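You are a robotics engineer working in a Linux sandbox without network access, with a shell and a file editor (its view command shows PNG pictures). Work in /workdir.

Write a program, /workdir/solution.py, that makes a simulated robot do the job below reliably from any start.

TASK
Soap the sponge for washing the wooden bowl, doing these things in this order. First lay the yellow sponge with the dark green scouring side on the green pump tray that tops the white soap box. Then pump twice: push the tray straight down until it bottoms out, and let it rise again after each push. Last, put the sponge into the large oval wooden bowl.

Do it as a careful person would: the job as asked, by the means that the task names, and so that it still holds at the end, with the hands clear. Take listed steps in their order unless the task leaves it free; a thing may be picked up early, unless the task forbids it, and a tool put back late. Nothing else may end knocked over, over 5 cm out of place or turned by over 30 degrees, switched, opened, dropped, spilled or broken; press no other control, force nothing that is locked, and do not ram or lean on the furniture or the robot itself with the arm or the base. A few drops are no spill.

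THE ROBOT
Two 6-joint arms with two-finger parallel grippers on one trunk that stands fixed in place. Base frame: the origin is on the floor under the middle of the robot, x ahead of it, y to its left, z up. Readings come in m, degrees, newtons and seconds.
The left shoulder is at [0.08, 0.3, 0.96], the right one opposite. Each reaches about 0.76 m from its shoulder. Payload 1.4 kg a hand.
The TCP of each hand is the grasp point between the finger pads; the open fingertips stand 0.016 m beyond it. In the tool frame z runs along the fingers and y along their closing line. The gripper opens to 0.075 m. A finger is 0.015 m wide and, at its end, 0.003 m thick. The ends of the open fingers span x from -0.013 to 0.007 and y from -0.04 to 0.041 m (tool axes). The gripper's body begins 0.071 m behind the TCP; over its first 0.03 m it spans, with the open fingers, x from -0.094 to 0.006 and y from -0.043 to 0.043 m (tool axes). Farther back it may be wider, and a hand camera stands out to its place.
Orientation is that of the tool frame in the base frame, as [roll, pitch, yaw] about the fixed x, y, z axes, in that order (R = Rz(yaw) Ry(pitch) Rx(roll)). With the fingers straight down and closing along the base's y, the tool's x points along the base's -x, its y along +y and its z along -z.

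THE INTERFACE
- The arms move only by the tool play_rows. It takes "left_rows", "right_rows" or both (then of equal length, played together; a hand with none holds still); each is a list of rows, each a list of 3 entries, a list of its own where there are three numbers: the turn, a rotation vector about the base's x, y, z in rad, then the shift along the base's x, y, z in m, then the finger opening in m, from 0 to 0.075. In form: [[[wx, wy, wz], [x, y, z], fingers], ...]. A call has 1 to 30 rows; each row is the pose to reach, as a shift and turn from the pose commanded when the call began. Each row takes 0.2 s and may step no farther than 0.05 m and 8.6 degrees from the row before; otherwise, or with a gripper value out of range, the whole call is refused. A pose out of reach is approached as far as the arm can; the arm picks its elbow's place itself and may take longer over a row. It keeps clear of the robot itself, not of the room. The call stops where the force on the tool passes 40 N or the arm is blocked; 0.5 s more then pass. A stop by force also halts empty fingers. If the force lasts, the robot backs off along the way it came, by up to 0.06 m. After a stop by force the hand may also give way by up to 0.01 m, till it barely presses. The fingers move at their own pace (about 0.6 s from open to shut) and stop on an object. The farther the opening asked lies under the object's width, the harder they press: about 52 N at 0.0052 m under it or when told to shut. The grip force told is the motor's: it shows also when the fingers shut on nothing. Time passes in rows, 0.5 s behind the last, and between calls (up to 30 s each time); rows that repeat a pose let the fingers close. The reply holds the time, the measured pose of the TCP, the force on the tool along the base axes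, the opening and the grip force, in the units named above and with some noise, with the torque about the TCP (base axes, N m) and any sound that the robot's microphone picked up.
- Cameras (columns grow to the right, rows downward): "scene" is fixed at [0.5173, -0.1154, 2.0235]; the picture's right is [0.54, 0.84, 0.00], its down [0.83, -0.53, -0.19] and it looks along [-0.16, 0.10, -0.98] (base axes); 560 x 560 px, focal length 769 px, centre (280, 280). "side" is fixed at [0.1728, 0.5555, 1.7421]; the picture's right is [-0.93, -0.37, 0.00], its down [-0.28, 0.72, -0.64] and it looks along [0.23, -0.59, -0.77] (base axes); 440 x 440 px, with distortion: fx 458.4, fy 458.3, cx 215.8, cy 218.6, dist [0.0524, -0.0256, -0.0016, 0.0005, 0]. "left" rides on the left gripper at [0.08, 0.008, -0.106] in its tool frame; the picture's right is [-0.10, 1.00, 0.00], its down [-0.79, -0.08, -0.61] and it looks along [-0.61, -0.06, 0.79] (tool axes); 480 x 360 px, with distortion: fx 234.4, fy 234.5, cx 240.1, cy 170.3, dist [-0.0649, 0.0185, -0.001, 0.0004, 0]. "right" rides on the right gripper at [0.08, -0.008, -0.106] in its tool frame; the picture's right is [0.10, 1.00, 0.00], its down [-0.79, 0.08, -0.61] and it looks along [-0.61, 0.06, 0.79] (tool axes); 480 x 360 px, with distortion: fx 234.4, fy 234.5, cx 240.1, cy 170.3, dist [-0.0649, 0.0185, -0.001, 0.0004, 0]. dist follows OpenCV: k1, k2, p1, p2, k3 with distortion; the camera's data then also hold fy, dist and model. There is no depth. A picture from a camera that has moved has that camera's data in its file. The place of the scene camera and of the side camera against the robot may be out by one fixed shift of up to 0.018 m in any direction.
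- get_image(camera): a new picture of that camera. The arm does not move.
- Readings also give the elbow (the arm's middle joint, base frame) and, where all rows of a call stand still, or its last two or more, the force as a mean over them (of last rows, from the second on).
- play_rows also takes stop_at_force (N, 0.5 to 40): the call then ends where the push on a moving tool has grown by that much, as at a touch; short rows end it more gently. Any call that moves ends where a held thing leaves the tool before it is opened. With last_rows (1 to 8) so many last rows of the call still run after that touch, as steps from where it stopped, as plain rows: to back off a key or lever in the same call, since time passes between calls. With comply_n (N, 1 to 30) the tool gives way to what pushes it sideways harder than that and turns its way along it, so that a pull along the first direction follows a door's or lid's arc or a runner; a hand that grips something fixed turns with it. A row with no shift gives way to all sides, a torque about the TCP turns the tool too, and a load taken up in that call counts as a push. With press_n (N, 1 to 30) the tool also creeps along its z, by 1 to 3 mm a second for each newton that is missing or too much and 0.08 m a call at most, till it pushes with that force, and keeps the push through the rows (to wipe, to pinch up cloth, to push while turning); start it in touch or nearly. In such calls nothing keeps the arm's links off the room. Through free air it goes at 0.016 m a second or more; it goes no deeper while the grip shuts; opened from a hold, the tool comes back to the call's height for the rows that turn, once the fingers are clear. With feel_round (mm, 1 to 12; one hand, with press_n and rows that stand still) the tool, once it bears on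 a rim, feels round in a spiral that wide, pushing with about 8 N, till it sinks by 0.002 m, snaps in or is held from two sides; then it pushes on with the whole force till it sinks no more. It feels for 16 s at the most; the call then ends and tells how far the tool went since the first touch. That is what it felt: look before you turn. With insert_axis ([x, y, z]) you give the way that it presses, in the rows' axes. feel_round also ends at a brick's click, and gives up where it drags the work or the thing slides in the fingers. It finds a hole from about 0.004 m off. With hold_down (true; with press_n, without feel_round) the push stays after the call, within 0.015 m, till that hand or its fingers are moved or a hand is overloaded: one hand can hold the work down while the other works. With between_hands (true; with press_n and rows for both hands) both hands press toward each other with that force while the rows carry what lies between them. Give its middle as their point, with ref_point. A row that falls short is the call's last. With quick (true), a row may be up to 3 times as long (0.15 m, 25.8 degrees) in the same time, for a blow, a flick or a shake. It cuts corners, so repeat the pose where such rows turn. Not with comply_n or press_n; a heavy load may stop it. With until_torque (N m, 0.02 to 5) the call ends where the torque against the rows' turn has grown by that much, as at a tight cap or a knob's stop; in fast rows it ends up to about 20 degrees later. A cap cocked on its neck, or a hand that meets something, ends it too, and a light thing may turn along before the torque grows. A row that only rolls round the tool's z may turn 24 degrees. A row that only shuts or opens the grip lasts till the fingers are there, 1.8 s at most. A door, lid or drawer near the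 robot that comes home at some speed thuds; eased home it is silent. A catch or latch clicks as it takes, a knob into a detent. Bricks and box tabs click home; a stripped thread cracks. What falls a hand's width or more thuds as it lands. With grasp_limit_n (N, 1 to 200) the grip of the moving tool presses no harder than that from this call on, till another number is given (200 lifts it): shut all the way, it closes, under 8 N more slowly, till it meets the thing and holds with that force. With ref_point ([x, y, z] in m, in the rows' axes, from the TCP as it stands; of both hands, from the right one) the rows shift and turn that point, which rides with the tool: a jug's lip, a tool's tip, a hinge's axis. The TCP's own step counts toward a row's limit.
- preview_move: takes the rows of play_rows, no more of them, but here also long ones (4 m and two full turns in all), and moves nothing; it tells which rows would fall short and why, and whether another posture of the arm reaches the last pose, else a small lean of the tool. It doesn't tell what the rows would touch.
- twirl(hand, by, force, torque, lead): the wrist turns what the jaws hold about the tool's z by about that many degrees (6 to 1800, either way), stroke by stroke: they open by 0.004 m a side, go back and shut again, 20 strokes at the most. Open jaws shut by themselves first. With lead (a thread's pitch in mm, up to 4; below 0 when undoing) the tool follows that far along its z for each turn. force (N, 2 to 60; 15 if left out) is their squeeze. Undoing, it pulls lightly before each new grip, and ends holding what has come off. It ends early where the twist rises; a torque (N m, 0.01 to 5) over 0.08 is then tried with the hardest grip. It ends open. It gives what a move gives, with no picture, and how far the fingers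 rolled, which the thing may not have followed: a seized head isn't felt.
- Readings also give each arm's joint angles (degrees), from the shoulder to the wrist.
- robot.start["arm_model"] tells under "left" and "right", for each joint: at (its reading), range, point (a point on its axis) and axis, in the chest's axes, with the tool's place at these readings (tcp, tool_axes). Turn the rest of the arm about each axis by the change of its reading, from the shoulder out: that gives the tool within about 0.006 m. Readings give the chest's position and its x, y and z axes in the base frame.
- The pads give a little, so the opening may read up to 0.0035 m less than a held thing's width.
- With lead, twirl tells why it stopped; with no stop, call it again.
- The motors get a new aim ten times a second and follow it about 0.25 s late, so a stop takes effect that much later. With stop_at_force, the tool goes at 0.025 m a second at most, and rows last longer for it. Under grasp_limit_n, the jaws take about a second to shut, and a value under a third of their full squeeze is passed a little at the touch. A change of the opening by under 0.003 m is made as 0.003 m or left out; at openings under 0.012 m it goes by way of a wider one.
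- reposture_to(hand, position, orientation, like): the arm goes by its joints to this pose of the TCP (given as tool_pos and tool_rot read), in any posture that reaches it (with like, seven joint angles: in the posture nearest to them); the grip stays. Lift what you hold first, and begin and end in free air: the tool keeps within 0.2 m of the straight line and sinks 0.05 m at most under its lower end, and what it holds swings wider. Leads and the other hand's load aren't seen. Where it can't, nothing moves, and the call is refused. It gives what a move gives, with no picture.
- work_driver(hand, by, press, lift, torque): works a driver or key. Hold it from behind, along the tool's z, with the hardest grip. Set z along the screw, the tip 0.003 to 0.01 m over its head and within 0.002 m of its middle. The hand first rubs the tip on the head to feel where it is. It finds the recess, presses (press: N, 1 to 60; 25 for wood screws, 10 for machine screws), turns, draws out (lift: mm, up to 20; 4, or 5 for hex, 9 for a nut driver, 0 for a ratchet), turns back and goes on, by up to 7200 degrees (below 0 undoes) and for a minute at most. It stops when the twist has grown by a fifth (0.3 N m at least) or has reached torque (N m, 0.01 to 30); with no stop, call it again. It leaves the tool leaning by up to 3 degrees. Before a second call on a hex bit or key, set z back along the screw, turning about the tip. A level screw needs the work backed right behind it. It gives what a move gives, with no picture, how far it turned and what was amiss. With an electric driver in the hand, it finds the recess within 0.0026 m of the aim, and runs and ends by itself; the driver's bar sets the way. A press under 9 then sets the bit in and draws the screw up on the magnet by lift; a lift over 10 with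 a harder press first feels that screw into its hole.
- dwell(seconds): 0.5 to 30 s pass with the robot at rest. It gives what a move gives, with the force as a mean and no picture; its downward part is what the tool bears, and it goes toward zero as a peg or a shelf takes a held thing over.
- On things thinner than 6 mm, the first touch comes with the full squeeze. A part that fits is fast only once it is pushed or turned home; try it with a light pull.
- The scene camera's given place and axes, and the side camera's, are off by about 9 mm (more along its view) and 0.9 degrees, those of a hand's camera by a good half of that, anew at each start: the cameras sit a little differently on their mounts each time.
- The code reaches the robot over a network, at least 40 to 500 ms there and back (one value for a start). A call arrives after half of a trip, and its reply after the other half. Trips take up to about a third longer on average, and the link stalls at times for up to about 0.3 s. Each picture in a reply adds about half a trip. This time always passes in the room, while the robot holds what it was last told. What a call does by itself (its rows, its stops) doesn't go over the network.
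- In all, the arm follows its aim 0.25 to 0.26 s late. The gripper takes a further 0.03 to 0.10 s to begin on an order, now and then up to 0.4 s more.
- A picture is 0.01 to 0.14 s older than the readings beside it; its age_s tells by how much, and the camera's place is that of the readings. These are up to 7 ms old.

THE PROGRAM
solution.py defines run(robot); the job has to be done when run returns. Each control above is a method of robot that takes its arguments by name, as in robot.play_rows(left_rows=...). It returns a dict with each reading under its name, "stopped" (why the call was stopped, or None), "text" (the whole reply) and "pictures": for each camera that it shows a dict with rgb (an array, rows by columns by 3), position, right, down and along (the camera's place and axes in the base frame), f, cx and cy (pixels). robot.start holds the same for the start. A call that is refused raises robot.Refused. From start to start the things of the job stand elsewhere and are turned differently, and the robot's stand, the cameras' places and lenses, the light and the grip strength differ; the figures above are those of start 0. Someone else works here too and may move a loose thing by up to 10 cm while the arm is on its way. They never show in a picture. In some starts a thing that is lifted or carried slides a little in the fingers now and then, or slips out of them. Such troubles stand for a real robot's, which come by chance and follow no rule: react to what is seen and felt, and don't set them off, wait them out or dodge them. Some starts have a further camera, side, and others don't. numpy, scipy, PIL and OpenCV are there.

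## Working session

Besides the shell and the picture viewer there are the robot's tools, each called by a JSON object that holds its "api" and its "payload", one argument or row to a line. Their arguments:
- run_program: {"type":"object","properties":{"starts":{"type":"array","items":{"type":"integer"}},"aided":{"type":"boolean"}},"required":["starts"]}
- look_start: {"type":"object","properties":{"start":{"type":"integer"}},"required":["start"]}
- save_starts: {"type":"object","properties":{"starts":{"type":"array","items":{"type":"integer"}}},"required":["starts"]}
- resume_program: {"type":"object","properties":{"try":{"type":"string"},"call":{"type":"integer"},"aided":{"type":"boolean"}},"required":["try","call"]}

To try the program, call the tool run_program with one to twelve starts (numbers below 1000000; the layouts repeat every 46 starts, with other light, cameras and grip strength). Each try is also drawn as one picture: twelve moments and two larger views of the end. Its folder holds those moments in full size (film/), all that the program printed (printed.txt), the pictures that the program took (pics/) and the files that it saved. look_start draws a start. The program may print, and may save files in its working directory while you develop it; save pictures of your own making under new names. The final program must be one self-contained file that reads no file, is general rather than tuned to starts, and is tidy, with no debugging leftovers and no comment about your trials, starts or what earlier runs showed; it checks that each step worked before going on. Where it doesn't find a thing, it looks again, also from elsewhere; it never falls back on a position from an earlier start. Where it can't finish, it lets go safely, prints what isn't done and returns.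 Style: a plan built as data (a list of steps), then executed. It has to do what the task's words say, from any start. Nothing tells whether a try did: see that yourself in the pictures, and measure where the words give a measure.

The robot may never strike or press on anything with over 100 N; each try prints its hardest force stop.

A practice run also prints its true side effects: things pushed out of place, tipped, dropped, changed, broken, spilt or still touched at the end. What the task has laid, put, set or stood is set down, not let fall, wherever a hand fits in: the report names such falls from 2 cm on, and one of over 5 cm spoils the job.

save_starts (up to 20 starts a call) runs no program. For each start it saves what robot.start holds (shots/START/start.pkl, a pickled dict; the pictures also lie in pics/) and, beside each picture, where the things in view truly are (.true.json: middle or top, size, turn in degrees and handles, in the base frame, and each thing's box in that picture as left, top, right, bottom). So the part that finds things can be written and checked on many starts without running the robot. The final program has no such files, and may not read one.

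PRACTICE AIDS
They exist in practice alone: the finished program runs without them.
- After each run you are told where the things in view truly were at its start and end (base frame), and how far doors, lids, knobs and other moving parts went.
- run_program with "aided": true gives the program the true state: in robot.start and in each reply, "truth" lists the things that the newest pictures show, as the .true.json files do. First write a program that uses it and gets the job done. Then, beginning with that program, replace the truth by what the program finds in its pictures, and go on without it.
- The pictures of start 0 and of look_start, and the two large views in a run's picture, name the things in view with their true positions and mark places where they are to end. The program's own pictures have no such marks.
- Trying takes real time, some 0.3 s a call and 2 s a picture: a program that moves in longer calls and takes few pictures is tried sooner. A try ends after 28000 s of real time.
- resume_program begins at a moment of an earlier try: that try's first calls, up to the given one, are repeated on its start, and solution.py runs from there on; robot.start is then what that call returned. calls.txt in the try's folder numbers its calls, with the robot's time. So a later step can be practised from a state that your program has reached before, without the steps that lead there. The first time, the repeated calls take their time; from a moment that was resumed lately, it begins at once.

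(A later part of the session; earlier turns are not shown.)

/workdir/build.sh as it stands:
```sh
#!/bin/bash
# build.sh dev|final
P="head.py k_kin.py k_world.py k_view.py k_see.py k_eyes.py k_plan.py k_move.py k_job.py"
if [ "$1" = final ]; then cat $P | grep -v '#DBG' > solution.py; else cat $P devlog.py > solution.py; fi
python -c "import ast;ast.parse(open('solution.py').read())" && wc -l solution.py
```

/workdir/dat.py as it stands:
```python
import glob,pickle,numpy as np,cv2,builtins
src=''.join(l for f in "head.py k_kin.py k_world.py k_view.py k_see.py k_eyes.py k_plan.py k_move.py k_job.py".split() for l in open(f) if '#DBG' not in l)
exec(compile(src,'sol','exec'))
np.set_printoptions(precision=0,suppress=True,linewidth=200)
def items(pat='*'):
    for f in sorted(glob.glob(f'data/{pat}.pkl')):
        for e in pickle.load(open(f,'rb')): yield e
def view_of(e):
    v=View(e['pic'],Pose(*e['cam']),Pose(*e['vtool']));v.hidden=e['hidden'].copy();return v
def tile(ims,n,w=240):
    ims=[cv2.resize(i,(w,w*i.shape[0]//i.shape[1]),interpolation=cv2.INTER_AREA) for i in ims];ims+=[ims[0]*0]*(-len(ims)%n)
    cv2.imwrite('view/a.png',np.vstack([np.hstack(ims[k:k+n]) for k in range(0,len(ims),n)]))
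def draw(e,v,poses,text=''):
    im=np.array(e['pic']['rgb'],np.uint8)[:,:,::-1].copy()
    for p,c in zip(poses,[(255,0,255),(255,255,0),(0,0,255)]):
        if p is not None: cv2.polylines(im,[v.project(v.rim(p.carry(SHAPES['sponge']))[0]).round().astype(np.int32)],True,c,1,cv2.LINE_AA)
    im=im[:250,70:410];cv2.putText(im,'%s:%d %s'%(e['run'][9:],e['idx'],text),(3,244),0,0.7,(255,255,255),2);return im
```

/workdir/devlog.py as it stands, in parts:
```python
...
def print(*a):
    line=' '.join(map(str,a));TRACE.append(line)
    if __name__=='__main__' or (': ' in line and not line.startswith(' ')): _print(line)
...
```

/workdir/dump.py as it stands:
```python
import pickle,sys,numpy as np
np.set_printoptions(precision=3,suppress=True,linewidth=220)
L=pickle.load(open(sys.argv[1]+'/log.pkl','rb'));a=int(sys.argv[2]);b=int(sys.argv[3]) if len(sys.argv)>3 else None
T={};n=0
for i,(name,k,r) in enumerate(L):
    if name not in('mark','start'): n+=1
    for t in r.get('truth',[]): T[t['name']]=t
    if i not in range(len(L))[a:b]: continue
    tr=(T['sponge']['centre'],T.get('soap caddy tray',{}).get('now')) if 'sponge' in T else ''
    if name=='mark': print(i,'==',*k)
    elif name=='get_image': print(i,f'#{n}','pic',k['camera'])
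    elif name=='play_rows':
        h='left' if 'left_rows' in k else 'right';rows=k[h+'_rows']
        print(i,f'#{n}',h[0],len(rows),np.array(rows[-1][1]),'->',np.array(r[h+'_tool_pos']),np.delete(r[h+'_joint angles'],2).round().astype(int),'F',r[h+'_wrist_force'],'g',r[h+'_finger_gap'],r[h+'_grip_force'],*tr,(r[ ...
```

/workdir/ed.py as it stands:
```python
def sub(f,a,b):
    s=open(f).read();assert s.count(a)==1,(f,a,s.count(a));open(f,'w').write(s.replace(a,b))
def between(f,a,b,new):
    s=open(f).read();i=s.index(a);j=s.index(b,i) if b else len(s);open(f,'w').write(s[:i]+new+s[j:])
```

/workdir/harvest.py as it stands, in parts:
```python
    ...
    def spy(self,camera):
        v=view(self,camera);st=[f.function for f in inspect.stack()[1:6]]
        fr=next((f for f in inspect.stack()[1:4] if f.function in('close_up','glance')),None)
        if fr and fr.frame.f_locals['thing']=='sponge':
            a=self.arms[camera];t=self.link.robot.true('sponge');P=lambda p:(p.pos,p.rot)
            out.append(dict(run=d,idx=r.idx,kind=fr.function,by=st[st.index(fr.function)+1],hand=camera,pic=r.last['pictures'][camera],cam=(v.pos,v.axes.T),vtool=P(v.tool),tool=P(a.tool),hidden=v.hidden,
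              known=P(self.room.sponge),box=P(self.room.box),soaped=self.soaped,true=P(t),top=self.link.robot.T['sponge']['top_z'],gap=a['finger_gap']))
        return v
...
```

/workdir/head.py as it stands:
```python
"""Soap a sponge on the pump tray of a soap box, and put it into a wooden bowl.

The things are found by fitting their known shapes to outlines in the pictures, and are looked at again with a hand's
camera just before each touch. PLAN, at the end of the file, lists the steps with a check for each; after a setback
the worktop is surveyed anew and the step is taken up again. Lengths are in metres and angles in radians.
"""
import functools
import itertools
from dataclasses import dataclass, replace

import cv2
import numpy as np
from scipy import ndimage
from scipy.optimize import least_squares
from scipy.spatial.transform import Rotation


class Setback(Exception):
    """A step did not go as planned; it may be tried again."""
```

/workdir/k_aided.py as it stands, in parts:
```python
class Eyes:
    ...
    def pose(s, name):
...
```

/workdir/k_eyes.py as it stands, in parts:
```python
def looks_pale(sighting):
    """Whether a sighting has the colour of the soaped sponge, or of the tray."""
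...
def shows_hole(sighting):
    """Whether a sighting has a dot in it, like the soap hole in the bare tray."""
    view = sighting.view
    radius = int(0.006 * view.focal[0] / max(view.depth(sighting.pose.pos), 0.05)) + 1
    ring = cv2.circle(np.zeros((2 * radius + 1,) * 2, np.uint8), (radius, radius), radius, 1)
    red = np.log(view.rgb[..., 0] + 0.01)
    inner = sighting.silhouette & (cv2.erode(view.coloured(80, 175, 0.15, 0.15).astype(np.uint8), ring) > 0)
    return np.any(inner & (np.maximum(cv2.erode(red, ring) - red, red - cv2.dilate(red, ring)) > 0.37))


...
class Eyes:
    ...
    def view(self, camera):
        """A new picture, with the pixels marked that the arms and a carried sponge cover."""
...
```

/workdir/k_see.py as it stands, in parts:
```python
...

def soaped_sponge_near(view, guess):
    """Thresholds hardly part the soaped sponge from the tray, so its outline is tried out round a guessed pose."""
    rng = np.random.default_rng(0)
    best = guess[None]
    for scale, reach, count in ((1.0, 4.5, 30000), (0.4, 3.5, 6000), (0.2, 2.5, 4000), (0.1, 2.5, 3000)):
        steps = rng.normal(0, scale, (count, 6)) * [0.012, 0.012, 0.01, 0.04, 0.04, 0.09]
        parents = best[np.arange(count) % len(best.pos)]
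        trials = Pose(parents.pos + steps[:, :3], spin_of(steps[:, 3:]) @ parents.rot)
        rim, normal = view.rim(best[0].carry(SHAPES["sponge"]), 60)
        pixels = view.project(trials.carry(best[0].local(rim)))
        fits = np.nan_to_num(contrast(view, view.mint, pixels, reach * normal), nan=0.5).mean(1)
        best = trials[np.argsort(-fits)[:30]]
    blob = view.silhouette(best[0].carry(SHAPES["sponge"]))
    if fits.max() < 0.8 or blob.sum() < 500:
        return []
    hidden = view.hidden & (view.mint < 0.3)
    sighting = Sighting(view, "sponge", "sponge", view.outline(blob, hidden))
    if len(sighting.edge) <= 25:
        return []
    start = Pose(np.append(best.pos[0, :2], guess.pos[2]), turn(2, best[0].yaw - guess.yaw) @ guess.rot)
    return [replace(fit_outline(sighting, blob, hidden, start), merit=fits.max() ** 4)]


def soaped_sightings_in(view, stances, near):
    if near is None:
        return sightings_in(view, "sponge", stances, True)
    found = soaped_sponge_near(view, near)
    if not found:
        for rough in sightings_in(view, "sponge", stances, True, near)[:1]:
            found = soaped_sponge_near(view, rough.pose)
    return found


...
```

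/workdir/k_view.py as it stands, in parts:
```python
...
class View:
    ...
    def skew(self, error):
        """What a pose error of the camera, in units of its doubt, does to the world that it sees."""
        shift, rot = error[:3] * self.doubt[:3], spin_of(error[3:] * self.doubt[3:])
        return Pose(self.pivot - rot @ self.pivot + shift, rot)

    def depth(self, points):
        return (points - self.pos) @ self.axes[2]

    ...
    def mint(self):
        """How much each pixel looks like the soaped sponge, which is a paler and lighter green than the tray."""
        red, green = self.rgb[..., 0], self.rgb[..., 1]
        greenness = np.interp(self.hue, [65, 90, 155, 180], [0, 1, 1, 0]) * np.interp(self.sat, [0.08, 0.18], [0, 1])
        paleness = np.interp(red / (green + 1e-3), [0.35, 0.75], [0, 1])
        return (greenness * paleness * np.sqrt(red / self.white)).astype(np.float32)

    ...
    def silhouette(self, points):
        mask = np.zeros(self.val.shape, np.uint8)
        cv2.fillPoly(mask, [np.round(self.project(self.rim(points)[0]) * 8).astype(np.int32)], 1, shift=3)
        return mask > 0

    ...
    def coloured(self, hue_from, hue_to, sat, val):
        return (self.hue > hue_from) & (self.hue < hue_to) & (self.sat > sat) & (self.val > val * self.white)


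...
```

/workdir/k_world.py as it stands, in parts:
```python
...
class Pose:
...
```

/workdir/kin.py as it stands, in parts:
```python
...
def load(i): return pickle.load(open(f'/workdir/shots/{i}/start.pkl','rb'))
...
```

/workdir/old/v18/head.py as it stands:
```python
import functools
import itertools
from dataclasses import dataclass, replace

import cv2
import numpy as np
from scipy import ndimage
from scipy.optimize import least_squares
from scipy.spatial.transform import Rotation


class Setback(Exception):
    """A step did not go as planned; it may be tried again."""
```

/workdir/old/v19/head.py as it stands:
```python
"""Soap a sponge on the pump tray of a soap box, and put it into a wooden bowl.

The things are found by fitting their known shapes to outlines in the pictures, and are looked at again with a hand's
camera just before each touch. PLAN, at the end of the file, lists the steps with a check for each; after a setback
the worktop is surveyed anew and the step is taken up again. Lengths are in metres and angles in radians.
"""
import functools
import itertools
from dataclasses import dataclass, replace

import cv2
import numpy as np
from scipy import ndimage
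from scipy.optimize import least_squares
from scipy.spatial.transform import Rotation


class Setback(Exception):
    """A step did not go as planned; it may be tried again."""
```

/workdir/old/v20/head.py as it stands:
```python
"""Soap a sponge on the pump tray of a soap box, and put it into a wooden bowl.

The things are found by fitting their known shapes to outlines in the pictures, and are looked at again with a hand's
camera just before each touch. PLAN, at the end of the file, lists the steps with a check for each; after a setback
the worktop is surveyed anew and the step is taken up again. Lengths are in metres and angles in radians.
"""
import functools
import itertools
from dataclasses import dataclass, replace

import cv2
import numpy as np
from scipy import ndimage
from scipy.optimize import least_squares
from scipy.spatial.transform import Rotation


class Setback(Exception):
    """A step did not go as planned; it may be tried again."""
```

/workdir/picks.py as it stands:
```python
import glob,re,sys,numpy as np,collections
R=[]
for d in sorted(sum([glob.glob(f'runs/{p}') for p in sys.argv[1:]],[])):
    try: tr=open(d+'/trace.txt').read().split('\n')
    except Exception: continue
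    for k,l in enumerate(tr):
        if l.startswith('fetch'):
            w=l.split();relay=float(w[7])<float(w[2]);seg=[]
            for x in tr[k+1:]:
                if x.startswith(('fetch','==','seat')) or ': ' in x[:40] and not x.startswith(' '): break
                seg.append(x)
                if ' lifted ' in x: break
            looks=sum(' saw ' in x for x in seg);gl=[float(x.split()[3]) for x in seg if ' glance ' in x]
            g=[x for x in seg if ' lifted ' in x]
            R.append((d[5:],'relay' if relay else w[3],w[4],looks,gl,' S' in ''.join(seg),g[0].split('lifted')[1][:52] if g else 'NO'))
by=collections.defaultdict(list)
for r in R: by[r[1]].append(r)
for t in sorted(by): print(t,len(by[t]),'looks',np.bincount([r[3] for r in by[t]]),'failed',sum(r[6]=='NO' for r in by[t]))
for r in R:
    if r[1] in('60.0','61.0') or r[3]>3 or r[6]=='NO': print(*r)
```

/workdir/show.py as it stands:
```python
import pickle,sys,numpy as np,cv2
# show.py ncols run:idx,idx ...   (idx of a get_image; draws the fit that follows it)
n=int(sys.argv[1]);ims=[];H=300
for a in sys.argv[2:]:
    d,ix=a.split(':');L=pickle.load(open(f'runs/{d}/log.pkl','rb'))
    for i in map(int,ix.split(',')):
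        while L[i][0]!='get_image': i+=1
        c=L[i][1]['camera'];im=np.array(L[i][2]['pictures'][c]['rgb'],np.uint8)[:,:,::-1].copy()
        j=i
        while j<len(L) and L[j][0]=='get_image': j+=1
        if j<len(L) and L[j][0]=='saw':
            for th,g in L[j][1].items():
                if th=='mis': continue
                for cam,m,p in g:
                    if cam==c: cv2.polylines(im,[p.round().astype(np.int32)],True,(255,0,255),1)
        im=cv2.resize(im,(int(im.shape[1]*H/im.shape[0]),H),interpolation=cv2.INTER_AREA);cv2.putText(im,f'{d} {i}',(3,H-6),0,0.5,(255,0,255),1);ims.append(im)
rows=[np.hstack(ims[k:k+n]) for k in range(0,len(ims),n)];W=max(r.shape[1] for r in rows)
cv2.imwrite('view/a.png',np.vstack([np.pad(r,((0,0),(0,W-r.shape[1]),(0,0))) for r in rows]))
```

```bash
cd /workdir; mkdir -p old/v21 && cp head.py k_*.py old/v21/; sed -n '/put the sponge into/,$p' runs/035_start81/trace.txt | head -40; echo -----; sed -n '/put the sponge into/,$p' runs/035_start102/trace.txt | grep -v "leg " | tail -32; echo; python picks.py '035_*'; python bowlrep.py '034_*' '035_*' 2>&1 | tail -30
```

```text
== 99 #80 put the sponge into the bowl
fetch right 11.1 50.0 -0.0 relay right 23.6
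  102 saw NONE  S
put the sponge into the bowl: the sponge is not to be seen where it was
  109 saw box 0.68/0.54/0.23 d[ 2  7 12] -1° bowl 0.84/0.62/0.60/0.60 d[ 4  9 -3] 1° sponge 0.67/0.71/0.62/0.59 d[ 2  6 -6] -0° S
fetch right 6.5 50.0 -0.0 relay right 16.8
  113 saw sponge 0.57 d[8 2 2] 1° mis z16 [ 0 -5  1] S
  off [ 2.  7. 29.] 1.0
  119 saw sponge 0.69 d[5 2 2] 2° mis z15 [-1 -6  1] S
  off [0. 1. 6.] 1.0
  122 glance sponge 0.87 [5 1 0]
  lateral -3.0
  125 before g0.1 off [ 0.1 -1.  -0.2] [ 0.547 -0.033  0.973]
  126 before g6.1 off [-0.2 -0.6 -0.5] [ 0.547 -0.033  0.972]
  128 gripped r g11.1 31mm true-believed [-3 -1 -4] top 20 at [ 0.547 -0.033  0.99 ]
  130 lifted r g10.5 31mm true-believed [-4  0 -5] top 21 at [ 0.546 -0.033  1.023]
  133 vantage r g11.2 31mm true-believed [ 3  3 -6] top 26 at [ 0.507 -0.185  1.119]
  136 saw bowl 0.77/0.58/0.51 d[-3  1  1] 2° mis z23 [ 0 -5  2] S
bowl [5.1] drop 6 [  3.  53.  34.  50.  -1. -11.] [ 0.661 -0.274  0.958] [-0.223 -0.095  0.97 ]
  141 saw bowl 0.79/0.44 d[-7  4  0] 1° S
  145 saw bowl 0.69/0.38 d[-4  6  0] -1° S
  151 saw bowl 0.72/0.34 d[-6  7  0] -0° S
  153 release r g11.7 31mm true-believed [2 1 0] top 26 at [ 0.664 -0.273  0.961]
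  left [-0.034  0.     0.061] 0.0324 0.1
  in bowl right 100.9
== 162 #133 take the hands clear
Done: the sponge is soaped and lies in the bowl.
-----
  161 before g0.0 off [2.6 0.3 0.6] [0.623 0.08  0.973]
  162 before g4.2 off [ 1.2 -0.   3.5] [0.624 0.079 0.974]
  164 gripped l g7.9 31mm true-believed [ 4  5 -3] top 20 at [0.624 0.08  0.991]
  166 lifted l g7.8 31mm true-believed [ 2  5 -3] top 20 at [0.611 0.085 1.025]
seat 45 0.0 9.6
  171 release l g7.5 31mm true-believed [ 4  6 -2] top 21 at [ 0.462 -0.064  0.935]
  173 glance sponge 0.96 [1 2 0]
  177 glance sponge 0.96 [0 3 0]
  caught 0
  185 saw sponge 1.00 d[-1 -6  1] -1° mis z14 [-2 -2  0] S
fetch right 9.6 20.0 0.026 relay right 16.9
  189 saw sponge 1.00 d[ 1 -1  0] -1° mis z8 [0 1 0] S
  off [ 4.  0. 17.] 2.0
  195 saw sponge 1.00 d[ 2 -2 -1] -1° mis z7 [0 1 0] S
  off [1. 2. 2.] 1.0
  199 glance sponge 0.98 [-1 -1 -1]
  lateral 1.3
  205 before g0.0 off [ 0.6 -0.7  0.2] [ 0.463 -0.064  0.926]
  206 before g5.4 off [ 0.8 -1.   0.7] [ 0.463 -0.063  0.926]
  208 gripped r g9.1 31mm true-believed [-3  4 -4] top 19 at [ 0.462 -0.063  0.933]
  210 lifted r g8.9 31mm true-believed [-1  4 -4] top 19 at [ 0.462 -0.063  0.959]
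  212 vantage r g9.2 31mm true-believed [6 3 1] top 48 at [ 0.461 -0.158  1.083]
  215 saw bowl 0.64/0.78/0.65 d[-3 -1  0] -1° mis z5 [0 3 1] S
bowl [7.3] drop 17 [ 3. 50. 43. 31. -2. -0.] [ 0.705 -0.256  0.968] [0.981 0.003 0.194]
  219 saw bowl 0.59/0.59 d[-2 -2  0] -2° S
  224 saw bowl 0.58/0.58 d[-2 -2  0] -2° S
  229 saw bowl 0.56/0.55 d[-2 -3  0] -2° S
  231 release r g8.6 31mm true-believed [2 2 5] top 50 at [ 0.707 -0.254  0.971]
  left [-0.042 -0.004  0.056] 0.0324 0.0
  in bowl right 65.4
== 240 #199 take the hands clear
Done: the sponge is soaped and lies in the bowl.

20.0 3 looks [0 0 3] failed 0
21.0 1 looks [0 0 1] failed 0
30.0 4 looks [0 0 3 1] failed 0
40.0 13 looks [ 0  0 12  1] failed 0
50.0 5 looks [0 1 2 2] failed 1
60.0 1 looks [0 0 1] failed 0
61.0 3 looks [0 0 3] failed 3
relay 6 looks [0 0 5 1] failed 0
035_start104 61.0 0.026 2 [] False NO
035_start105 61.0 0.026 2 [] False NO
035_start105 60.0 -0.026 2 [0.0, 0.0] True  r g8.8 33mm true-believed [12 -1 -7] top 20 at [0.5
035_start81 50.0 -0.0 1 [] True NO
035_start95 61.0 0.026 2 [] False NO
034_start80 r cost 12. pred 16 drop 19 endz 47 top 82 | bowl in  4mm   4° out  5mm   0° [10. 54. 35. 45. 10. 17.] [-0.004  0.07   0.998]
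034_start83 r cost 6.2 pred 8 drop 7 endz 16 top 32 | bowl in  0mm   0° out  0mm   0° [18. 56. 33. 47.  1. 16.] [0.084 0.213 0.973]
034_start88 r cost 4. pred 6 drop 3 endz 36 top 60 | bowl in  0mm   0° out  0mm   0° [13. 53. 35. 54.  5. -1.] [-0.269 -0.129  0.954]
034_start89 r cost 0.6 pred 6 drop 0 endz 37 top 61 | bowl in  0mm   0° out  0mm   0° [  3.  18.  88.  48.  -7. -20.] [-0.385 -0.003  0.923]
034_start90 r cost 9. pred 18 drop 2 endz 59 top 107 | bowl in  0mm   0° out  0mm   0° [-1. 53. 41. 27.  9.  9.] [ 0.98   0.036 -0.197]
034_start91 r cost 7.9 pred 17 drop 1 endz 59 top 107 | bowl in  0mm   0° out  0mm   0° [ 2. 53. 40. 30.  1.  1.] [-0.99  -0.006  0.142]
034_start92 r cost 6.6 pred 3 drop 0 endz 49 top 86 | bowl in  0mm   0° out  4mm   2° [13. 54. 38. 41.  4. 43.] [-0.363  0.401  0.841]
034_start93 r cost 11. pred 21 drop 0 endz 59 top 107 | bowl in  0mm   0° out  0mm   0° [14. 51. 43. 29. 14.  9.] [-0.999  0.024  0.045]
034_start94 r cost 11.2 pred 21 drop 0 endz 59 top 107 | bowl in  0mm   0° out  0mm   0° [ 9. 50. 45. 25.  3.  6.] [ 1.    -0.016  0.014]
034_start95 r cost 0.7 pred 5 drop 3 endz 35 top 58 | bowl in  0mm   0° out  0mm   0° [  3.  41.  54.  59. -13. -22.] [-0.545 -0.013  0.838]
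034_start96 r cost 0.9 pred 6 drop -1 endz 33 top 53 | bowl in  0mm   0° out  0mm   0° [11. 50. 44. 46. -1.  4.] [ 0.072 -0.014  0.997]
035_start100 r cost 14.3 pred 16 drop 15 endz 43 top 74 | bowl in  0mm   0° out  1mm   1° [10. 57. 35. 34.  5. 40.] [-0.014  0.451  0.893]
035_start101 r cost 0.7 pred 6 drop 1 endz 40 top 69 | bowl in  0mm   0° out  0mm   0° [  8.  41.  51.  69.  -4. -21.] [0.388 0.05  0.92 ]
035_start102 r cost 7.3 pred 17 drop 29 endz 32 top 51 | bowl in  0mm   0° out  0mm   0° [ 3. 50. 43. 31. -2. -0.] [0.981 0.003 0.194]
035_start103 r cost 11.1 pred 21 drop 1 endz 59 top 107 | bowl in  0mm   0° out  0mm   0° [15. 45. 56. 22. 16. 13.] [ 0.999 -0.017  0.033]
035_start104 r cost 21.8 pred 31 drop 5 endz 59 top 107 | bowl in  0mm   0° out  1mm   1° [ 8. 64. 31. 10.  5. -1.] [-0.994 -0.012 -0.107]
035_start105 r cost 7.6 pred 6 drop 7 endz 39 top 67 | bowl in  0mm   0° out  0mm   0° [ 6. 57. 30. 52. -7. 32.] [-0.348  0.392  0.851]
035_start81 r cost 5.1 pred 6 drop 10 endz 41 top 71 | bowl in  0mm   0° out  2mm   2° [  3.  53.  34.  50.  -1. -11.] [-0.223 -0.095  0.97 ]
035_start83 r cost 8.1 pred 17 drop 1 endz 59 top 107 | bowl in  0mm   0° out  0mm   0° [25. 49. 47. 30. 33. 21.] [-0.991  0.009  0.133]
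035_start95 r cost 0.7 pred 6 drop 5 endz 33 top 54 | bowl in  0mm   0° out  0mm   0° [  5.  46.  44.  66. -11. -21.] [-0.361 -0.003  0.932]
035_start97 r cost 9.9 pred 17 drop 0 endz 59 top 107 | bowl in  0mm   0° out  0mm   0° [11. 60. 34. 20. -0.  2.] [-0.99   0.002 -0.139]
035_start98 r cost 13.9 pred 21 drop 1 endz 59 top 107 | bowl in  0mm   0° out  0mm   0° [13. 61. 30. 24. 15. 10.] [-0.987 -0.061 -0.146]
035_start99 r cost 9.9 pred 19 drop 1 endz 59 top 107 | bowl in  0mm   0° out  0mm   0° [10. 58. 34. 26. -6. -2.] [ 0.974 -0.034 -0.225]
```

```bash
cd /workdir && python show.py 3 035_start81:102,113,119 && sed -n '/pump the second/,/put the sponge into/p' runs/035_start81/trace.txt; python dump.py runs/035_start81 96 104 | cut -c1-160
```

```text
== 80 #64 pump the second time
  82 saw sponge 0.84 d[ 5 12  3] 4° mis z19 [ 0 -1  0] S
  push right tilt 35: 14.8 mm 5.9 N 0.008
  push right tilt 35: 16.1 mm 5.2 N 0.008
  push right tilt 35: 19.6 mm 6.0 N 0.008
  push right tilt 35: 22.7 mm 7.2 N 0.008
  push right tilt 35: 26.3 mm 11.3 N 0.008
  97 saw sponge 0.80 d[ 7 10  2] 3° mis z18 [ 1 -1  0] S
== 99 #80 put the sponge into the bowl
96 #92 r 2 [ 0.001 -0.002  0.009] -> [ 0.545 -0.039  1.061] [ 34  35  50  59  93 -87] F [9.6, 8.4, 5.1] g 0.0 39.9 [0.547, -0.033, 0.973] -0.0 
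97 #93 pic right
99 == put the sponge into the bowl
100 #95 r 21 [ 0.003 -0.008 -0.008] -> [ 0.551 -0.053  1.063] [ 19  43  35  64  52 -49] F [3.4, -0.1, 2.4] g 0.0749 0.1 [0.547, -0.033, 0.973] -0.0 
101 #96 r 3 [-0.003  0.005 -0.011] -> [ 0.547 -0.046  1.054] [ 19  44  36  64  51 -49] F [-2.5, -0.8, -2.4] g 0.0749 0.1 [0.547, -0.033, 0.973] -0.0 
102 #97 pic right
```

View /workdir/view/a.png

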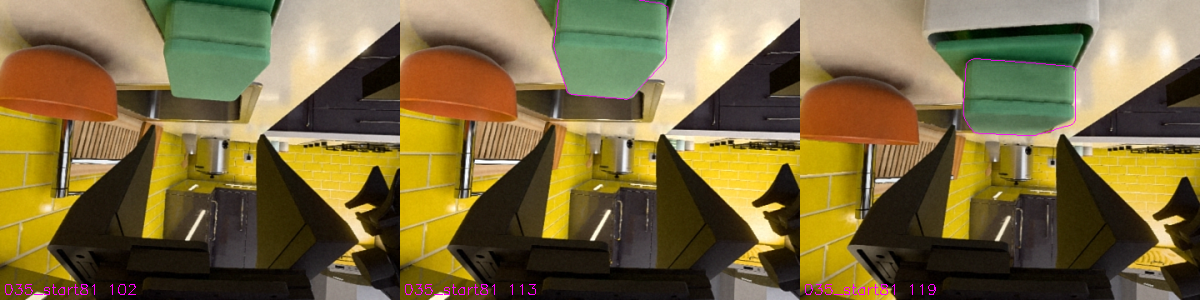

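```bash
cd /workdir && export OMP_NUM_THREADS=1 && (python harvest.py 035_start81 034_start81 035_start95 034_start95 035_start105 2>&1 | tail -5) && cat > t.py <<'EOF'
import dat
from dat import *
np.set_printoptions(precision=2)
src2=[l for l in open('k_see.py').read().split('def soaped_sponge_near')[1].split('def soaped_sightings_in')[0].split('\n')]
code='def soaped_sponge_near'+'\n'.join(src2).replace('    if fits.max() < 0.8','    print("   fit %.2f mint %.2f"%(fits.max(),np.median(view.mint[blob])),end=" ")\n    if fits.max() < 0.8')
exec(code,dat.__dict__)
for pat in('034_start81','035_start81'):
  for e in items(pat):
    if e['kind']=='close_up' and e['soaped']:
        v=view_of(e);k=Pose(*e['known']);print(e['run'],e['idx'],e['by'],end='')
        f=dat.soaped_sponge_near(v,k)
        print([(round(s.merit,2),bool(looks_pale(s)),bool(shows_hole(s))) for s in f])
EOF
python t.py
```

```text
035_start81 135 135 14
034_start81 139 139 12
035_start95 134 134 15
034_start95 169 169 23
035_start105 174 174 22
034_start81 79 pump   fit 0.96 mint 0.57 [(np.float32(0.84), True, False)]
034_start81 92 pump   fit 0.95 mint 0.57 [(np.float32(0.83), True, False)]
034_start81 97 aim   fit 0.97 mint 0.56 [(np.float32(0.87), True, False)]
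034_start81 101 aim   fit 0.81 mint 0.46 [(np.float32(0.44), True, True)]
035_start81 82 pump   fit 0.96 mint 0.57 [(np.float32(0.84), True, False)]
035_start81 97 pump   fit 0.95 mint 0.57 [(np.float32(0.8), True, False)]
035_start81 102 aim   fit 0.92 mint 0.55 [(np.float32(0.72), True, True)]
035_start81 113 aim   fit 0.87 mint 0.57 [(np.float32(0.57), True, False)]
035_start81 119 aim   fit 0.91 mint 0.48 [(np.float32(0.69), True, False)]
```

```bash
cd /workdir && export OMP_NUM_THREADS=1 && cat > t.py <<'EOF'
import dat
from dat import *
ims=[];vals=[]
for e in items():
    if e['kind']=='close_up' and e['soaped']:
        v=view_of(e);k=Pose(*e['known'])
        for s in dat.soaped_sponge_near(v,k):
            radius = int(0.006 * v.focal[0] / max(v.depth(s.pose.pos), 0.05)) + 1
            ring = cv2.circle(np.zeros((2 * radius + 1,) * 2, np.uint8), (radius, radius), radius, 1)
            red = np.log(v.rgb[..., 0] + 0.01)
            inner = s.silhouette & (cv2.erode(v.coloured(80, 175, 0.15, 0.15).astype(np.uint8), ring) > 0)
            d=np.maximum(cv2.erode(red, ring) - red, red - cv2.dilate(red, ring))
            core=cv2.erode(s.silhouette.astype(np.uint8),ring)>0
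            a,b=(d*inner).max(),(d*inner*core).max();vals.append((a,b))
            if a>0.27:
                y,x=np.unravel_index((d*inner).argmax(),d.shape);im=draw(e,v,[s.skew@s.pose],'%.2f %.2f'%(a,b));cv2.circle(im,(int(x)-70,int(y)),radius,(0,0,255),1);ims.append(im)
vals=np.array(vals);np.set_printoptions(precision=2);print(len(vals),np.percentile(vals,[50,90,97,100],axis=0).T);tile(ims[:8],4,340)
EOF
python t.py
```

```text
170 [[0.05 0.13 0.2  0.99]
 [0.04 0.13 0.19 0.99]]
```

View /workdir/view/a.png

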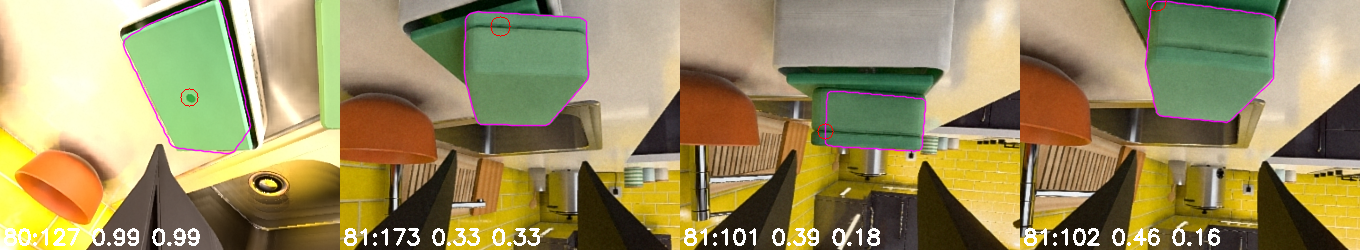

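```bash
cd /workdir && export OMP_NUM_THREADS=1 && cat > t.py <<'EOF'
from ed import *
sub('k_eyes.py','inner = sighting.silhouette & (cv2.erode(view.coloured(80, 175, 0.15, 0.15).astype(np.uint8), ring) > 0)','inner = cv2.erode((sighting.silhouette & view.coloured(80, 175, 0.15, 0.15)).astype(np.uint8), ring) > 0')
EOF
python t.py && ./build.sh dev && cat > pumpdrift.py <<'EOF'
import glob,pickle,sys,numpy as np
np.set_printoptions(precision=0,suppress=True)
o=[]
for d in sorted(sum([glob.glob(f'runs/{p}') for p in sys.argv[1:]],[])):
    L=pickle.load(open(d+'/log.pkl','rb'));m=[i for i,e in enumerate(L) if e[0]=='mark']
    def at(i,n):
        while True:
            t=[t for t in L[i][2].get('truth',[]) if t['name']==n]
            if t: return np.array(t[0]['centre'])
            i-=1
    if len(m)>4: o.append('%s %.0f/%.0f/%.0f'%(d[14:],*[1000*np.linalg.norm((at(i,'sponge')-at(i,'soap caddy tray'))[:2]) for i in m[2:5]]))
print('  '.join(o))
EOF
python pumpdrift.py '034_*' '035_*'
```

```text
1801 solution.py
80 8/10/10  81 6/5/4  83 13/13/13  88 8/7/7  89 1/1/1  90 5/5/5  91 5/4/4  92 8/8/7  93 13/12/12  94 9/8/8  95 15/15/15  96 5/4/4  100 4/4/8  101 9/8/8  102 11/7/5  103 4/4/4  104 4/2/1  105 8/7/7  81 6/4/2  83 16/16/16  95 5/5/5  97 6/6/5  98 6/6/4  99 6/6/6
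```

{"api": "run_program", "payload": {
  "starts": [106,107,108,109,110,111,112,113,114,115,116,117],
  "aided": true
}}

```text
start 106: the program ran to its end; ended at 224 s after 124 calls; force stops 0; side effects: none; picture: runs/036_start106/film.png
truly, at the start (base frame, m): sponge middle [0.467, -0.037, 0.926]; washing-up soap caddy middle [0.542, 0.137, 0.93], turned 46.0 degrees; soap caddy tray middle [0.542, 0.137, 0.954], slid to -0.0 (shut 0.0, open 0.008); wooden dough bowl middle [0.72, -0.164, 0.962], turned -8.0 degrees; linen top drawer middle [0.603, -0.106, 0.755], slid to 0.0 (shut 0.0, open 0.43); sink cupboard right door middle [0.409, 0.351, 0.512], turned to 0.0 degrees (shut 0.0, open 105.0)
truly, at the end (base frame, m): sponge middle [0.664, -0.132, 0.952]; washing-up soap caddy middle [0.542, 0.137, 0.93], turned 46.0 degrees; soap caddy tray middle [0.542, 0.137, 0.954], slid to -0.0 (shut 0.0, open 0.008); wooden dough bowl middle [0.718, -0.159, 0.962], turned -3.0 degrees
truly, parts that move: soap caddy tray slides from 0 (shut) to 8 (open) mm: -0 at the start, -0 to 8 on the way, -0 at the end; linen top drawer slides from 0 (shut) to 430 (open) mm: 0 at the start, 0 to 0 on the way, 0 at the end; sink cupboard right door turns from 0 (shut) to 105 (open) degrees: 0 at the start, 0 to 0 on the way, 0 at the end; linen middle drawer slides from 0 (shut) to 430 (open) mm: 0 at the start, 0 to 0 on the way, 0 at the end; kitchen tap lever turns from 0 (shut) to 48 (open) degrees: -0 at the start, -0 to -0 on the way, -0 at the end; second splashback socket switch turns from -7 (shut) to 7 (open) degrees: 7 at the start, 7 to 7 on the way, 7 at the end; splashback socket switch turns from -7 (shut) to 7 (open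) degrees: -7 at the start, -7 to -7 on the way, -7 at the end
Done: the sponge is soaped and lies in the bowl.
tray peaks [8.0, 8.0]

start 107: the program ran to its end; ended at 221 s after 120 calls; force stops 0; side effects: none; picture: runs/036_start107/film.png
truly, at the start (base frame, m): sponge middle [0.423, -0.058, 0.926]; washing-up soap caddy middle [0.479, 0.114, 0.93], turned -56.0 degrees; soap caddy tray middle [0.479, 0.114, 0.954], slid to -0.0 (shut 0.0, open 0.008); wooden dough bowl middle [0.786, -0.262, 0.962], turned 162.0 degrees; linen top drawer middle [0.603, -0.106, 0.755], slid to 0.0 (shut 0.0, open 0.43); sink cupboard right door middle [0.409, 0.351, 0.512], turned to 0.0 degrees (shut 0.0, open 105.0)
truly, at the end (base frame, m): sponge middle [0.731, -0.262, 0.969]; washing-up soap caddy middle [0.479, 0.114, 0.93], turned -56.0 degrees; soap caddy tray middle [0.479, 0.114, 0.954], slid to -0.0 (shut 0.0, open 0.008); wooden dough bowl middle [0.786, -0.262, 0.962], turned 162.0 degrees
truly, parts that move: soap caddy tray slides from 0 (shut) to 8 (open) mm: -0 at the start, -0 to 8 on the way, -0 at the end; linen top drawer slides from 0 (shut) to 430 (open) mm: 0 at the start, 0 to 0 on the way, 0 at the end; sink cupboard right door turns from 0 (shut) to 105 (open) degrees: 0 at the start, 0 to 0 on the way, 0 at the end; second splashback socket switch turns from -7 (shut) to 7 (open) degrees: 7 at the start, 7 to 7 on the way, 7 at the end; splashback socket switch turns from -7 (shut) to 7 (open) degrees: -7 at the start, -7 to -7 on the way, -7 at the end
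Done: the sponge is soaped and lies in the bowl.
tray peaks [8.0, 8.0, 3.9]

start 108: the program ran to its end; ended at 297 s after 161 calls; force stops 0; side effects: none; picture: runs/036_start108/film.png
truly, at the start (base frame, m): sponge middle [0.507, -0.066, 0.926]; washing-up soap caddy middle [0.536, 0.13, 0.93], turned 162.0 degrees; soap caddy tray middle [0.536, 0.13, 0.954], slid to -0.0 (shut 0.0, open 0.008); wooden dough bowl middle [0.801, -0.225, 0.962], turned -29.0 degrees; linen top drawer middle [0.703, -0.106, 0.755], slid to 0.0 (shut 0.0, open 0.43); sink cupboard right door middle [0.509, 0.351, 0.512], turned to 0.0 degrees (shut 0.0, open 105.0)
truly, at the end (base frame, m): sponge middle [0.758, -0.21, 0.969]; washing-up soap caddy middle [0.536, 0.13, 0.93], turned 162.0 degrees; soap caddy tray middle [0.536, 0.13, 0.954], slid to -0.0 (shut 0.0, open 0.008); wooden dough bowl middle [0.8, -0.225, 0.962], turned -28.0 degrees
truly, parts that move: soap caddy tray slides from 0 (shut) to 8 (open) mm: -0 at the start, -0 to 8 on the way, -0 at the end; linen top drawer slides from 0 (shut) to 430 (open) mm: 0 at the start, 0 to 0 on the way, 0 at the end; sink cupboard right door turns from 0 (shut) to 105 (open) degrees: 0 at the start, 0 to 0 on the way, 0 at the end; second splashback socket switch turns from -7 (shut) to 7 (open) degrees: 7 at the start, 7 to 7 on the way, 7 at the end; splashback socket switch turns from -7 (shut) to 7 (open) degrees: -7 at the start, -7 to -7 on the way, -7 at the end
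lay the sponge on the tray: the sponge is not to be seen where it was
Done: the sponge is soaped and lies in the bowl.
tray peaks [8.0, 8.0, 2.9]

start 109: the program ran to its end; ended at 239 s after 153 calls; force stops 0; side effects: none; picture: runs/036_start109/film.png
truly, at the start (base frame, m): sponge middle [0.436, -0.111, 0.926]; washing-up soap caddy middle [0.451, 0.042, 0.93], turned 169.0 degrees; soap caddy tray middle [0.451, 0.042, 0.954], slid to -0.0 (shut 0.0, open 0.008); wooden dough bowl middle [0.702, -0.3, 0.962], turned 162.0 degrees; linen top drawer middle [0.603, -0.156, 0.755], slid to 0.0 (shut 0.0, open 0.43); sink cupboard right door middle [0.409, 0.301, 0.512], turned to 0.0 degrees (shut 0.0, open 105.0)
truly, at the end (base frame, m): sponge middle [0.637, -0.294, 0.949]; washing-up soap caddy middle [0.451, 0.042, 0.93], turned 169.0 degrees; soap caddy tray middle [0.451, 0.042, 0.954], slid to -0.0 (shut 0.0, open 0.008); wooden dough bowl middle [0.702, -0.3, 0.962], turned 162.0 degrees
truly, parts that move: soap caddy tray slides from 0 (shut) to 8 (open) mm: -0 at the start, -0 to 8 on the way, -0 at the end; linen top drawer slides from 0 (shut) to 430 (open) mm: 0 at the start, 0 to 0 on the way, 0 at the end; sink cupboard right door turns from 0 (shut) to 105 (open) degrees: 0 at the start, 0 to 0 on the way, 0 at the end; second splashback socket switch turns from -7 (shut) to 7 (open) degrees: 7 at the start, 7 to 7 on the way, 7 at the end; splashback socket switch turns from -7 (shut) to 7 (open) degrees: -7 at the start, -7 to -7 on the way, -7 at the end
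lay the sponge on the tray: the box is not to be seen where it was
lay the sponge on the tray: the box is not to be seen where it was
lay the sponge on the tray: the box is not to be seen where it was
Done: the sponge is soaped and lies in the bowl.
tray peaks [8.0, 8.0, 3.1]

start 110: the program ran to its end; ended at 308 s after 169 calls; force stops 0; side effects: none; picture: runs/036_start110/film.png
truly, at the start (base frame, m): sponge middle [0.467, 0.049, 0.926]; washing-up soap caddy middle [0.678, 0.175, 0.93], turned -166.0 degrees; soap caddy tray middle [0.678, 0.175, 0.954], slid to -0.0 (shut 0.0, open 0.008); wooden dough bowl middle [0.741, -0.126, 0.962], turned 0.0 degrees; linen top drawer middle [0.603, -0.006, 0.755], slid to 0.0 (shut 0.0, open 0.43); sink cupboard right door middle [0.409, 0.451, 0.512], turned to 0.0 degrees (shut 0.0, open 105.0)
truly, at the end (base frame, m): sponge middle [0.675, -0.122, 0.969]; washing-up soap caddy middle [0.678, 0.175, 0.93], turned -166.0 degrees; soap caddy tray middle [0.678, 0.175, 0.954], slid to -0.0 (shut 0.0, open 0.008); wooden dough bowl middle [0.741, -0.126, 0.962], turned 0.0 degrees
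truly, parts that move: soap caddy tray slides from 0 (shut) to 8 (open) mm: -0 at the start, -0 to 8 on the way, -0 at the end; linen top drawer slides from 0 (shut) to 430 (open) mm: 0 at the start, 0 to 0 on the way, 0 at the end; sink cupboard right door turns from 0 (shut) to 105 (open) degrees: 0 at the start, 0 to 0 on the way, 0 at the end; linen middle drawer slides from 0 (shut) to 430 (open) mm: 0 at the start, 0 to 0 on the way, 0 at the end; kitchen tap lever turns from 0 (shut) to 48 (open) degrees: -0 at the start, -0 to -0 on the way, -0 at the end; splashback socket switch turns from -7 (shut) to 7 (open) degrees: -7 at the start, -7 to -7 on the way, -7 at the end; second splashback socket switch turns from -7 (shut) to 7 (open) degrees: 7 at the start, 7 to 7 on the way, 7 at the end
put the sponge into the bowl: the sponge is not to be seen where it was
Done: the sponge is soaped and lies in the bowl.
tray peaks [8.0, 8.0, 2.5]

start 111: the program ran to its end; ended at 239 s after 124 calls; force stops 0; side effects: none; picture: runs/036_start111/film.png
truly, at the start (base frame, m): sponge middle [0.419, -0.018, 0.926]; washing-up soap caddy middle [0.514, 0.163, 0.93], turned -178.0 degrees; soap caddy tray middle [0.514, 0.163, 0.954], slid to -0.0 (shut 0.0, open 0.008); wooden dough bowl middle [0.73, -0.272, 0.962], turned -174.0 degrees; linen top drawer middle [0.603, -0.106, 0.755], slid to 0.0 (shut 0.0, open 0.43); sink cupboard right door middle [0.409, 0.351, 0.512], turned to 0.0 degrees (shut 0.0, open 105.0)
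truly, at the end (base frame, m): sponge middle [0.665, -0.267, 0.948]; washing-up soap caddy middle [0.514, 0.163, 0.93], turned -178.0 degrees; soap caddy tray middle [0.514, 0.163, 0.954], slid to -0.0 (shut 0.0, open 0.008); wooden dough bowl middle [0.73, -0.272, 0.962], turned -174.0 degrees
truly, parts that move: soap caddy tray slides from 0 (shut) to 8 (open) mm: -0 at the start, -0 to 8 on the way, -0 at the end; linen top drawer slides from 0 (shut) to 430 (open) mm: 0 at the start, 0 to 0 on the way, 0 at the end; sink cupboard right door turns from 0 (shut) to 105 (open) degrees: 0 at the start, 0 to 0 on the way, 0 at the end; second splashback socket switch turns from -7 (shut) to 7 (open) degrees: 7 at the start, 7 to 7 on the way, 7 at the end; splashback socket switch turns from -7 (shut) to 7 (open) degrees: -7 at the start, -7 to -7 on the way, -7 at the end
Done: the sponge is soaped and lies in the bowl.
tray peaks [8.0, 8.0]

start 112: the program ran to its end; ended at 217 s after 119 calls; force stops 0; side effects: none; picture: runs/036_start112/film.png
truly, at the start (base frame, m): sponge middle [0.401, 0.126, 0.926]; washing-up soap caddy middle [0.556, 0.176, 0.93], turned -10.0 degrees; soap caddy tray middle [0.556, 0.176, 0.954], slid to -0.0 (shut 0.0, open 0.008); wooden dough bowl middle [0.597, -0.165, 0.962], turned -141.0 degrees; sink cupboard right door middle [0.409, 0.401, 0.512], turned to 0.0 degrees (shut 0.0, open 105.0); linen top drawer middle [0.603, -0.056, 0.755], slid to 0.0 (shut 0.0, open 0.43)
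truly, at the end (base frame, m): sponge middle [0.541, -0.205, 0.949]; washing-up soap caddy middle [0.556, 0.176, 0.93], turned -10.0 degrees; soap caddy tray middle [0.556, 0.176, 0.954], slid to -0.0 (shut 0.0, open 0.008); wooden dough bowl middle [0.597, -0.165, 0.962], turned -141.0 degrees
truly, parts that move: soap caddy tray slides from 0 (shut) to 8 (open) mm: -0 at the start, -0 to 8 on the way, -0 at the end; sink cupboard right door turns from 0 (shut) to 105 (open) degrees: 0 at the start, 0 to 0 on the way, 0 at the end; linen top drawer slides from 0 (shut) to 430 (open) mm: 0 at the start, 0 to 0 on the way, 0 at the end; kitchen tap lever turns from 0 (shut) to 48 (open) degrees: -0 at the start, -0 to -0 on the way, -0 at the end
Done: the sponge is soaped and lies in the bowl.
tray peaks [8.0, 8.0, 2.8]

start 113: the program ran to its end; ended at 188 s after 106 calls; force stops 0; side effects: none; picture: runs/036_start113/film.png
truly, at the start (base frame, m): sponge middle [0.368, -0.187, 0.926]; washing-up soap caddy middle [0.423, -0.01, 0.93], turned -10.0 degrees; soap caddy tray middle [0.423, -0.01, 0.954], slid to -0.0 (shut 0.0, open 0.008); wooden dough bowl middle [0.771, -0.331, 0.962], turned -57.0 degrees
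truly, at the end (base frame, m): sponge middle [0.733, -0.291, 0.97]; washing-up soap caddy middle [0.423, -0.01, 0.93], turned -10.0 degrees; soap caddy tray middle [0.423, -0.01, 0.954], slid to -0.0 (shut 0.0, open 0.008); wooden dough bowl middle [0.771, -0.331, 0.962], turned -57.0 degrees
truly, parts that move: soap caddy tray slides from 0 (shut) to 8 (open) mm: -0 at the start, -0 to 8 on the way, -0 at the end; linen top drawer slides from 0 (shut) to 430 (open) mm: 0 at the start, 0 to 0 on the way, 0 at the end; splashback socket switch turns from -7 (shut) to 7 (open) degrees: -7 at the start, -7 to -7 on the way, -7 at the end; second splashback socket switch turns from -7 (shut) to 7 (open) degrees: 7 at the start, 7 to 7 on the way, 7 at the end
Done: the sponge is soaped and lies in the bowl.
tray peaks [8.0, 8.0, 2.2]

start 114: the program ran to its end; ended at 190 s after 107 calls; force stops 0; side effects: none; picture: runs/036_start114/film.png
truly, at the start (base frame, m): sponge middle [0.398, -0.096, 0.926]; washing-up soap caddy middle [0.377, 0.098, 0.93], turned -73.0 degrees; soap caddy tray middle [0.377, 0.098, 0.954], slid to -0.0 (shut 0.0, open 0.008); wooden dough bowl middle [0.817, -0.283, 0.962], turned -83.0 degrees; linen top drawer middle [0.553, -0.156, 0.755], slid to 0.0 (shut 0.0, open 0.43)
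truly, at the end (base frame, m): sponge middle [0.799, -0.273, 0.969]; washing-up soap caddy middle [0.377, 0.098, 0.93], turned -73.0 degrees; soap caddy tray middle [0.377, 0.098, 0.954], slid to -0.0 (shut 0.0, open 0.008); wooden dough bowl middle [0.815, -0.284, 0.962], turned -84.0 degrees
truly, parts that move: soap caddy tray slides from 0 (shut) to 8 (open) mm: -0 at the start, -0 to 8 on the way, -0 at the end; linen top drawer slides from 0 (shut) to 430 (open) mm: 0 at the start, 0 to 0 on the way, 0 at the end; kitchen tap lever turns from 0 (shut) to 48 (open) degrees: -0 at the start, -0 to -0 on the way, -0 at the end; second splashback socket switch turns from -7 (shut) to 7 (open) degrees: 7 at the start, 7 to 7 on the way, 7 at the end; splashback socket switch turns from -7 (shut) to 7 (open) degrees: -7 at the start, -7 to -7 on the way, -7 at the end
Done: the sponge is soaped and lies in the bowl.
tray peaks [8.0, 8.0, 1.6]

start 115: the program ran to its end; ended at 218 s after 133 calls; force stops 0; side effects: none; picture: runs/036_start115/film.png
truly, at the start (base frame, m): sponge middle [0.52, -0.069, 0.926]; washing-up soap caddy middle [0.626, 0.081, 0.93], turned 63.0 degrees; soap caddy tray middle [0.626, 0.081, 0.954], slid to -0.0 (shut 0.0, open 0.008); wooden dough bowl middle [0.714, -0.199, 0.962], turned 82.0 degrees; linen top drawer middle [0.553, -0.106, 0.755], slid to 0.0 (shut 0.0, open 0.43)
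truly, at the end (base frame, m): sponge middle [0.712, -0.266, 0.947]; washing-up soap caddy middle [0.626, 0.081, 0.93], turned 63.0 degrees; soap caddy tray middle [0.626, 0.081, 0.954], slid to -0.0 (shut 0.0, open 0.008); wooden dough bowl middle [0.714, -0.199, 0.962], turned 82.0 degrees
truly, parts that move: soap caddy tray slides from 0 (shut) to 8 (open) mm: -0 at the start, -0 to 8 on the way, -0 at the end; linen top drawer slides from 0 (shut) to 430 (open) mm: 0 at the start, 0 to 0 on the way, 0 at the end; splashback socket switch turns from -7 (shut) to 7 (open) degrees: -7 at the start, -7 to -7 on the way, -7 at the end; linen middle drawer slides from 0 (shut) to 430 (open) mm: 0 at the start, 0 to 0 on the way, 0 at the end; kitchen tap lever turns from 0 (shut) to 48 (open) degrees: -0 at the start, -0 to -0 on the way, -0 at the end; second splashback socket switch turns from -7 (shut) to 7 (open) degrees: 7 at the start, 7 to 7 on the way, 7 at the end
Done: the sponge is soaped and lies in the bowl.
tray peaks [8.0, 8.0]

start 116: the program ran to its end; ended at 295 s after 151 calls; force stops 0; side effects: none; picture: runs/036_start116/film.png
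truly, at the start (base frame, m): sponge middle [0.515, 0.02, 0.926]; washing-up soap caddy middle [0.544, 0.157, 0.93], turned 120.0 degrees; soap caddy tray middle [0.544, 0.157, 0.954], slid to -0.0 (shut 0.0, open 0.008); wooden dough bowl middle [0.591, -0.229, 0.962], turned -174.0 degrees; linen top drawer middle [0.553, -0.056, 0.755], slid to 0.0 (shut 0.0, open 0.43)
truly, at the end (base frame, m): sponge middle [0.657, -0.218, 0.948]; washing-up soap caddy middle [0.544, 0.157, 0.93], turned 120.0 degrees; soap caddy tray middle [0.544, 0.157, 0.954], slid to -0.0 (shut 0.0, open 0.008); wooden dough bowl middle [0.591, -0.229, 0.962], turned -174.0 degrees
truly, parts that move: soap caddy tray slides from 0 (shut) to 8 (open) mm: -0 at the start, -0 to 8 on the way, -0 at the end; linen top drawer slides from 0 (shut) to 430 (open) mm: 0 at the start, 0 to 0 on the way, 0 at the end; linen middle drawer slides from 0 (shut) to 430 (open) mm: 0 at the start, 0 to 0 on the way, 0 at the end; splashback socket switch turns from -7 (shut) to 7 (open) degrees: -7 at the start, -7 to -7 on the way, -7 at the end; kitchen tap lever turns from 0 (shut) to 48 (open) degrees: -0 at the start, -0 to -0 on the way, -0 at the end; second splashback socket switch turns from -7 (shut) to 7 (open) degrees: 7 at the start, 7 to 7 on the way, 7 at the end
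Done: the sponge is soaped and lies in the bowl.
tray peaks [8.0, 8.0, 2.5]

start 117: the program ran to its end; ended at 227 s after 133 calls; force stops 0; side effects: none; picture: runs/036_start117/film.png
truly, at the start (base frame, m): sponge middle [0.416, 0.094, 0.926]; washing-up soap caddy middle [0.559, 0.114, 0.93], turned -109.0 degrees; soap caddy tray middle [0.559, 0.114, 0.954], slid to -0.0 (shut 0.0, open 0.008); wooden dough bowl middle [0.605, -0.214, 0.962], turned -116.0 degrees; linen top drawer middle [0.603, -0.106, 0.755], slid to 0.0 (shut 0.0, open 0.43); sink cupboard right door middle [0.409, 0.351, 0.512], turned to 0.0 degrees (shut 0.0, open 105.0)
truly, at the end (base frame, m): sponge middle [0.581, -0.245, 0.942]; washing-up soap caddy middle [0.559, 0.114, 0.93], turned -109.0 degrees; soap caddy tray middle [0.559, 0.114, 0.954], slid to -0.0 (shut 0.0, open 0.008); wooden dough bowl middle [0.605, -0.214, 0.962], turned -116.0 degrees
truly, parts that move: soap caddy tray slides from 0 (shut) to 8 (open) mm: -0 at the start, -0 to 8 on the way, -0 at the end; linen top drawer slides from 0 (shut) to 430 (open) mm: 0 at the start, 0 to 0 on the way, 0 at the end; sink cupboard right door turns from 0 (shut) to 105 (open) degrees: 0 at the start, 0 to 0 on the way, 0 at the end; kitchen tap lever turns from 0 (shut) to 48 (open) degrees: -0 at the start, -0 to -0 on the way, -0 at the end
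Done: the sponge is soaped and lies in the bowl.
tray peaks [8.0, 8.0]
```

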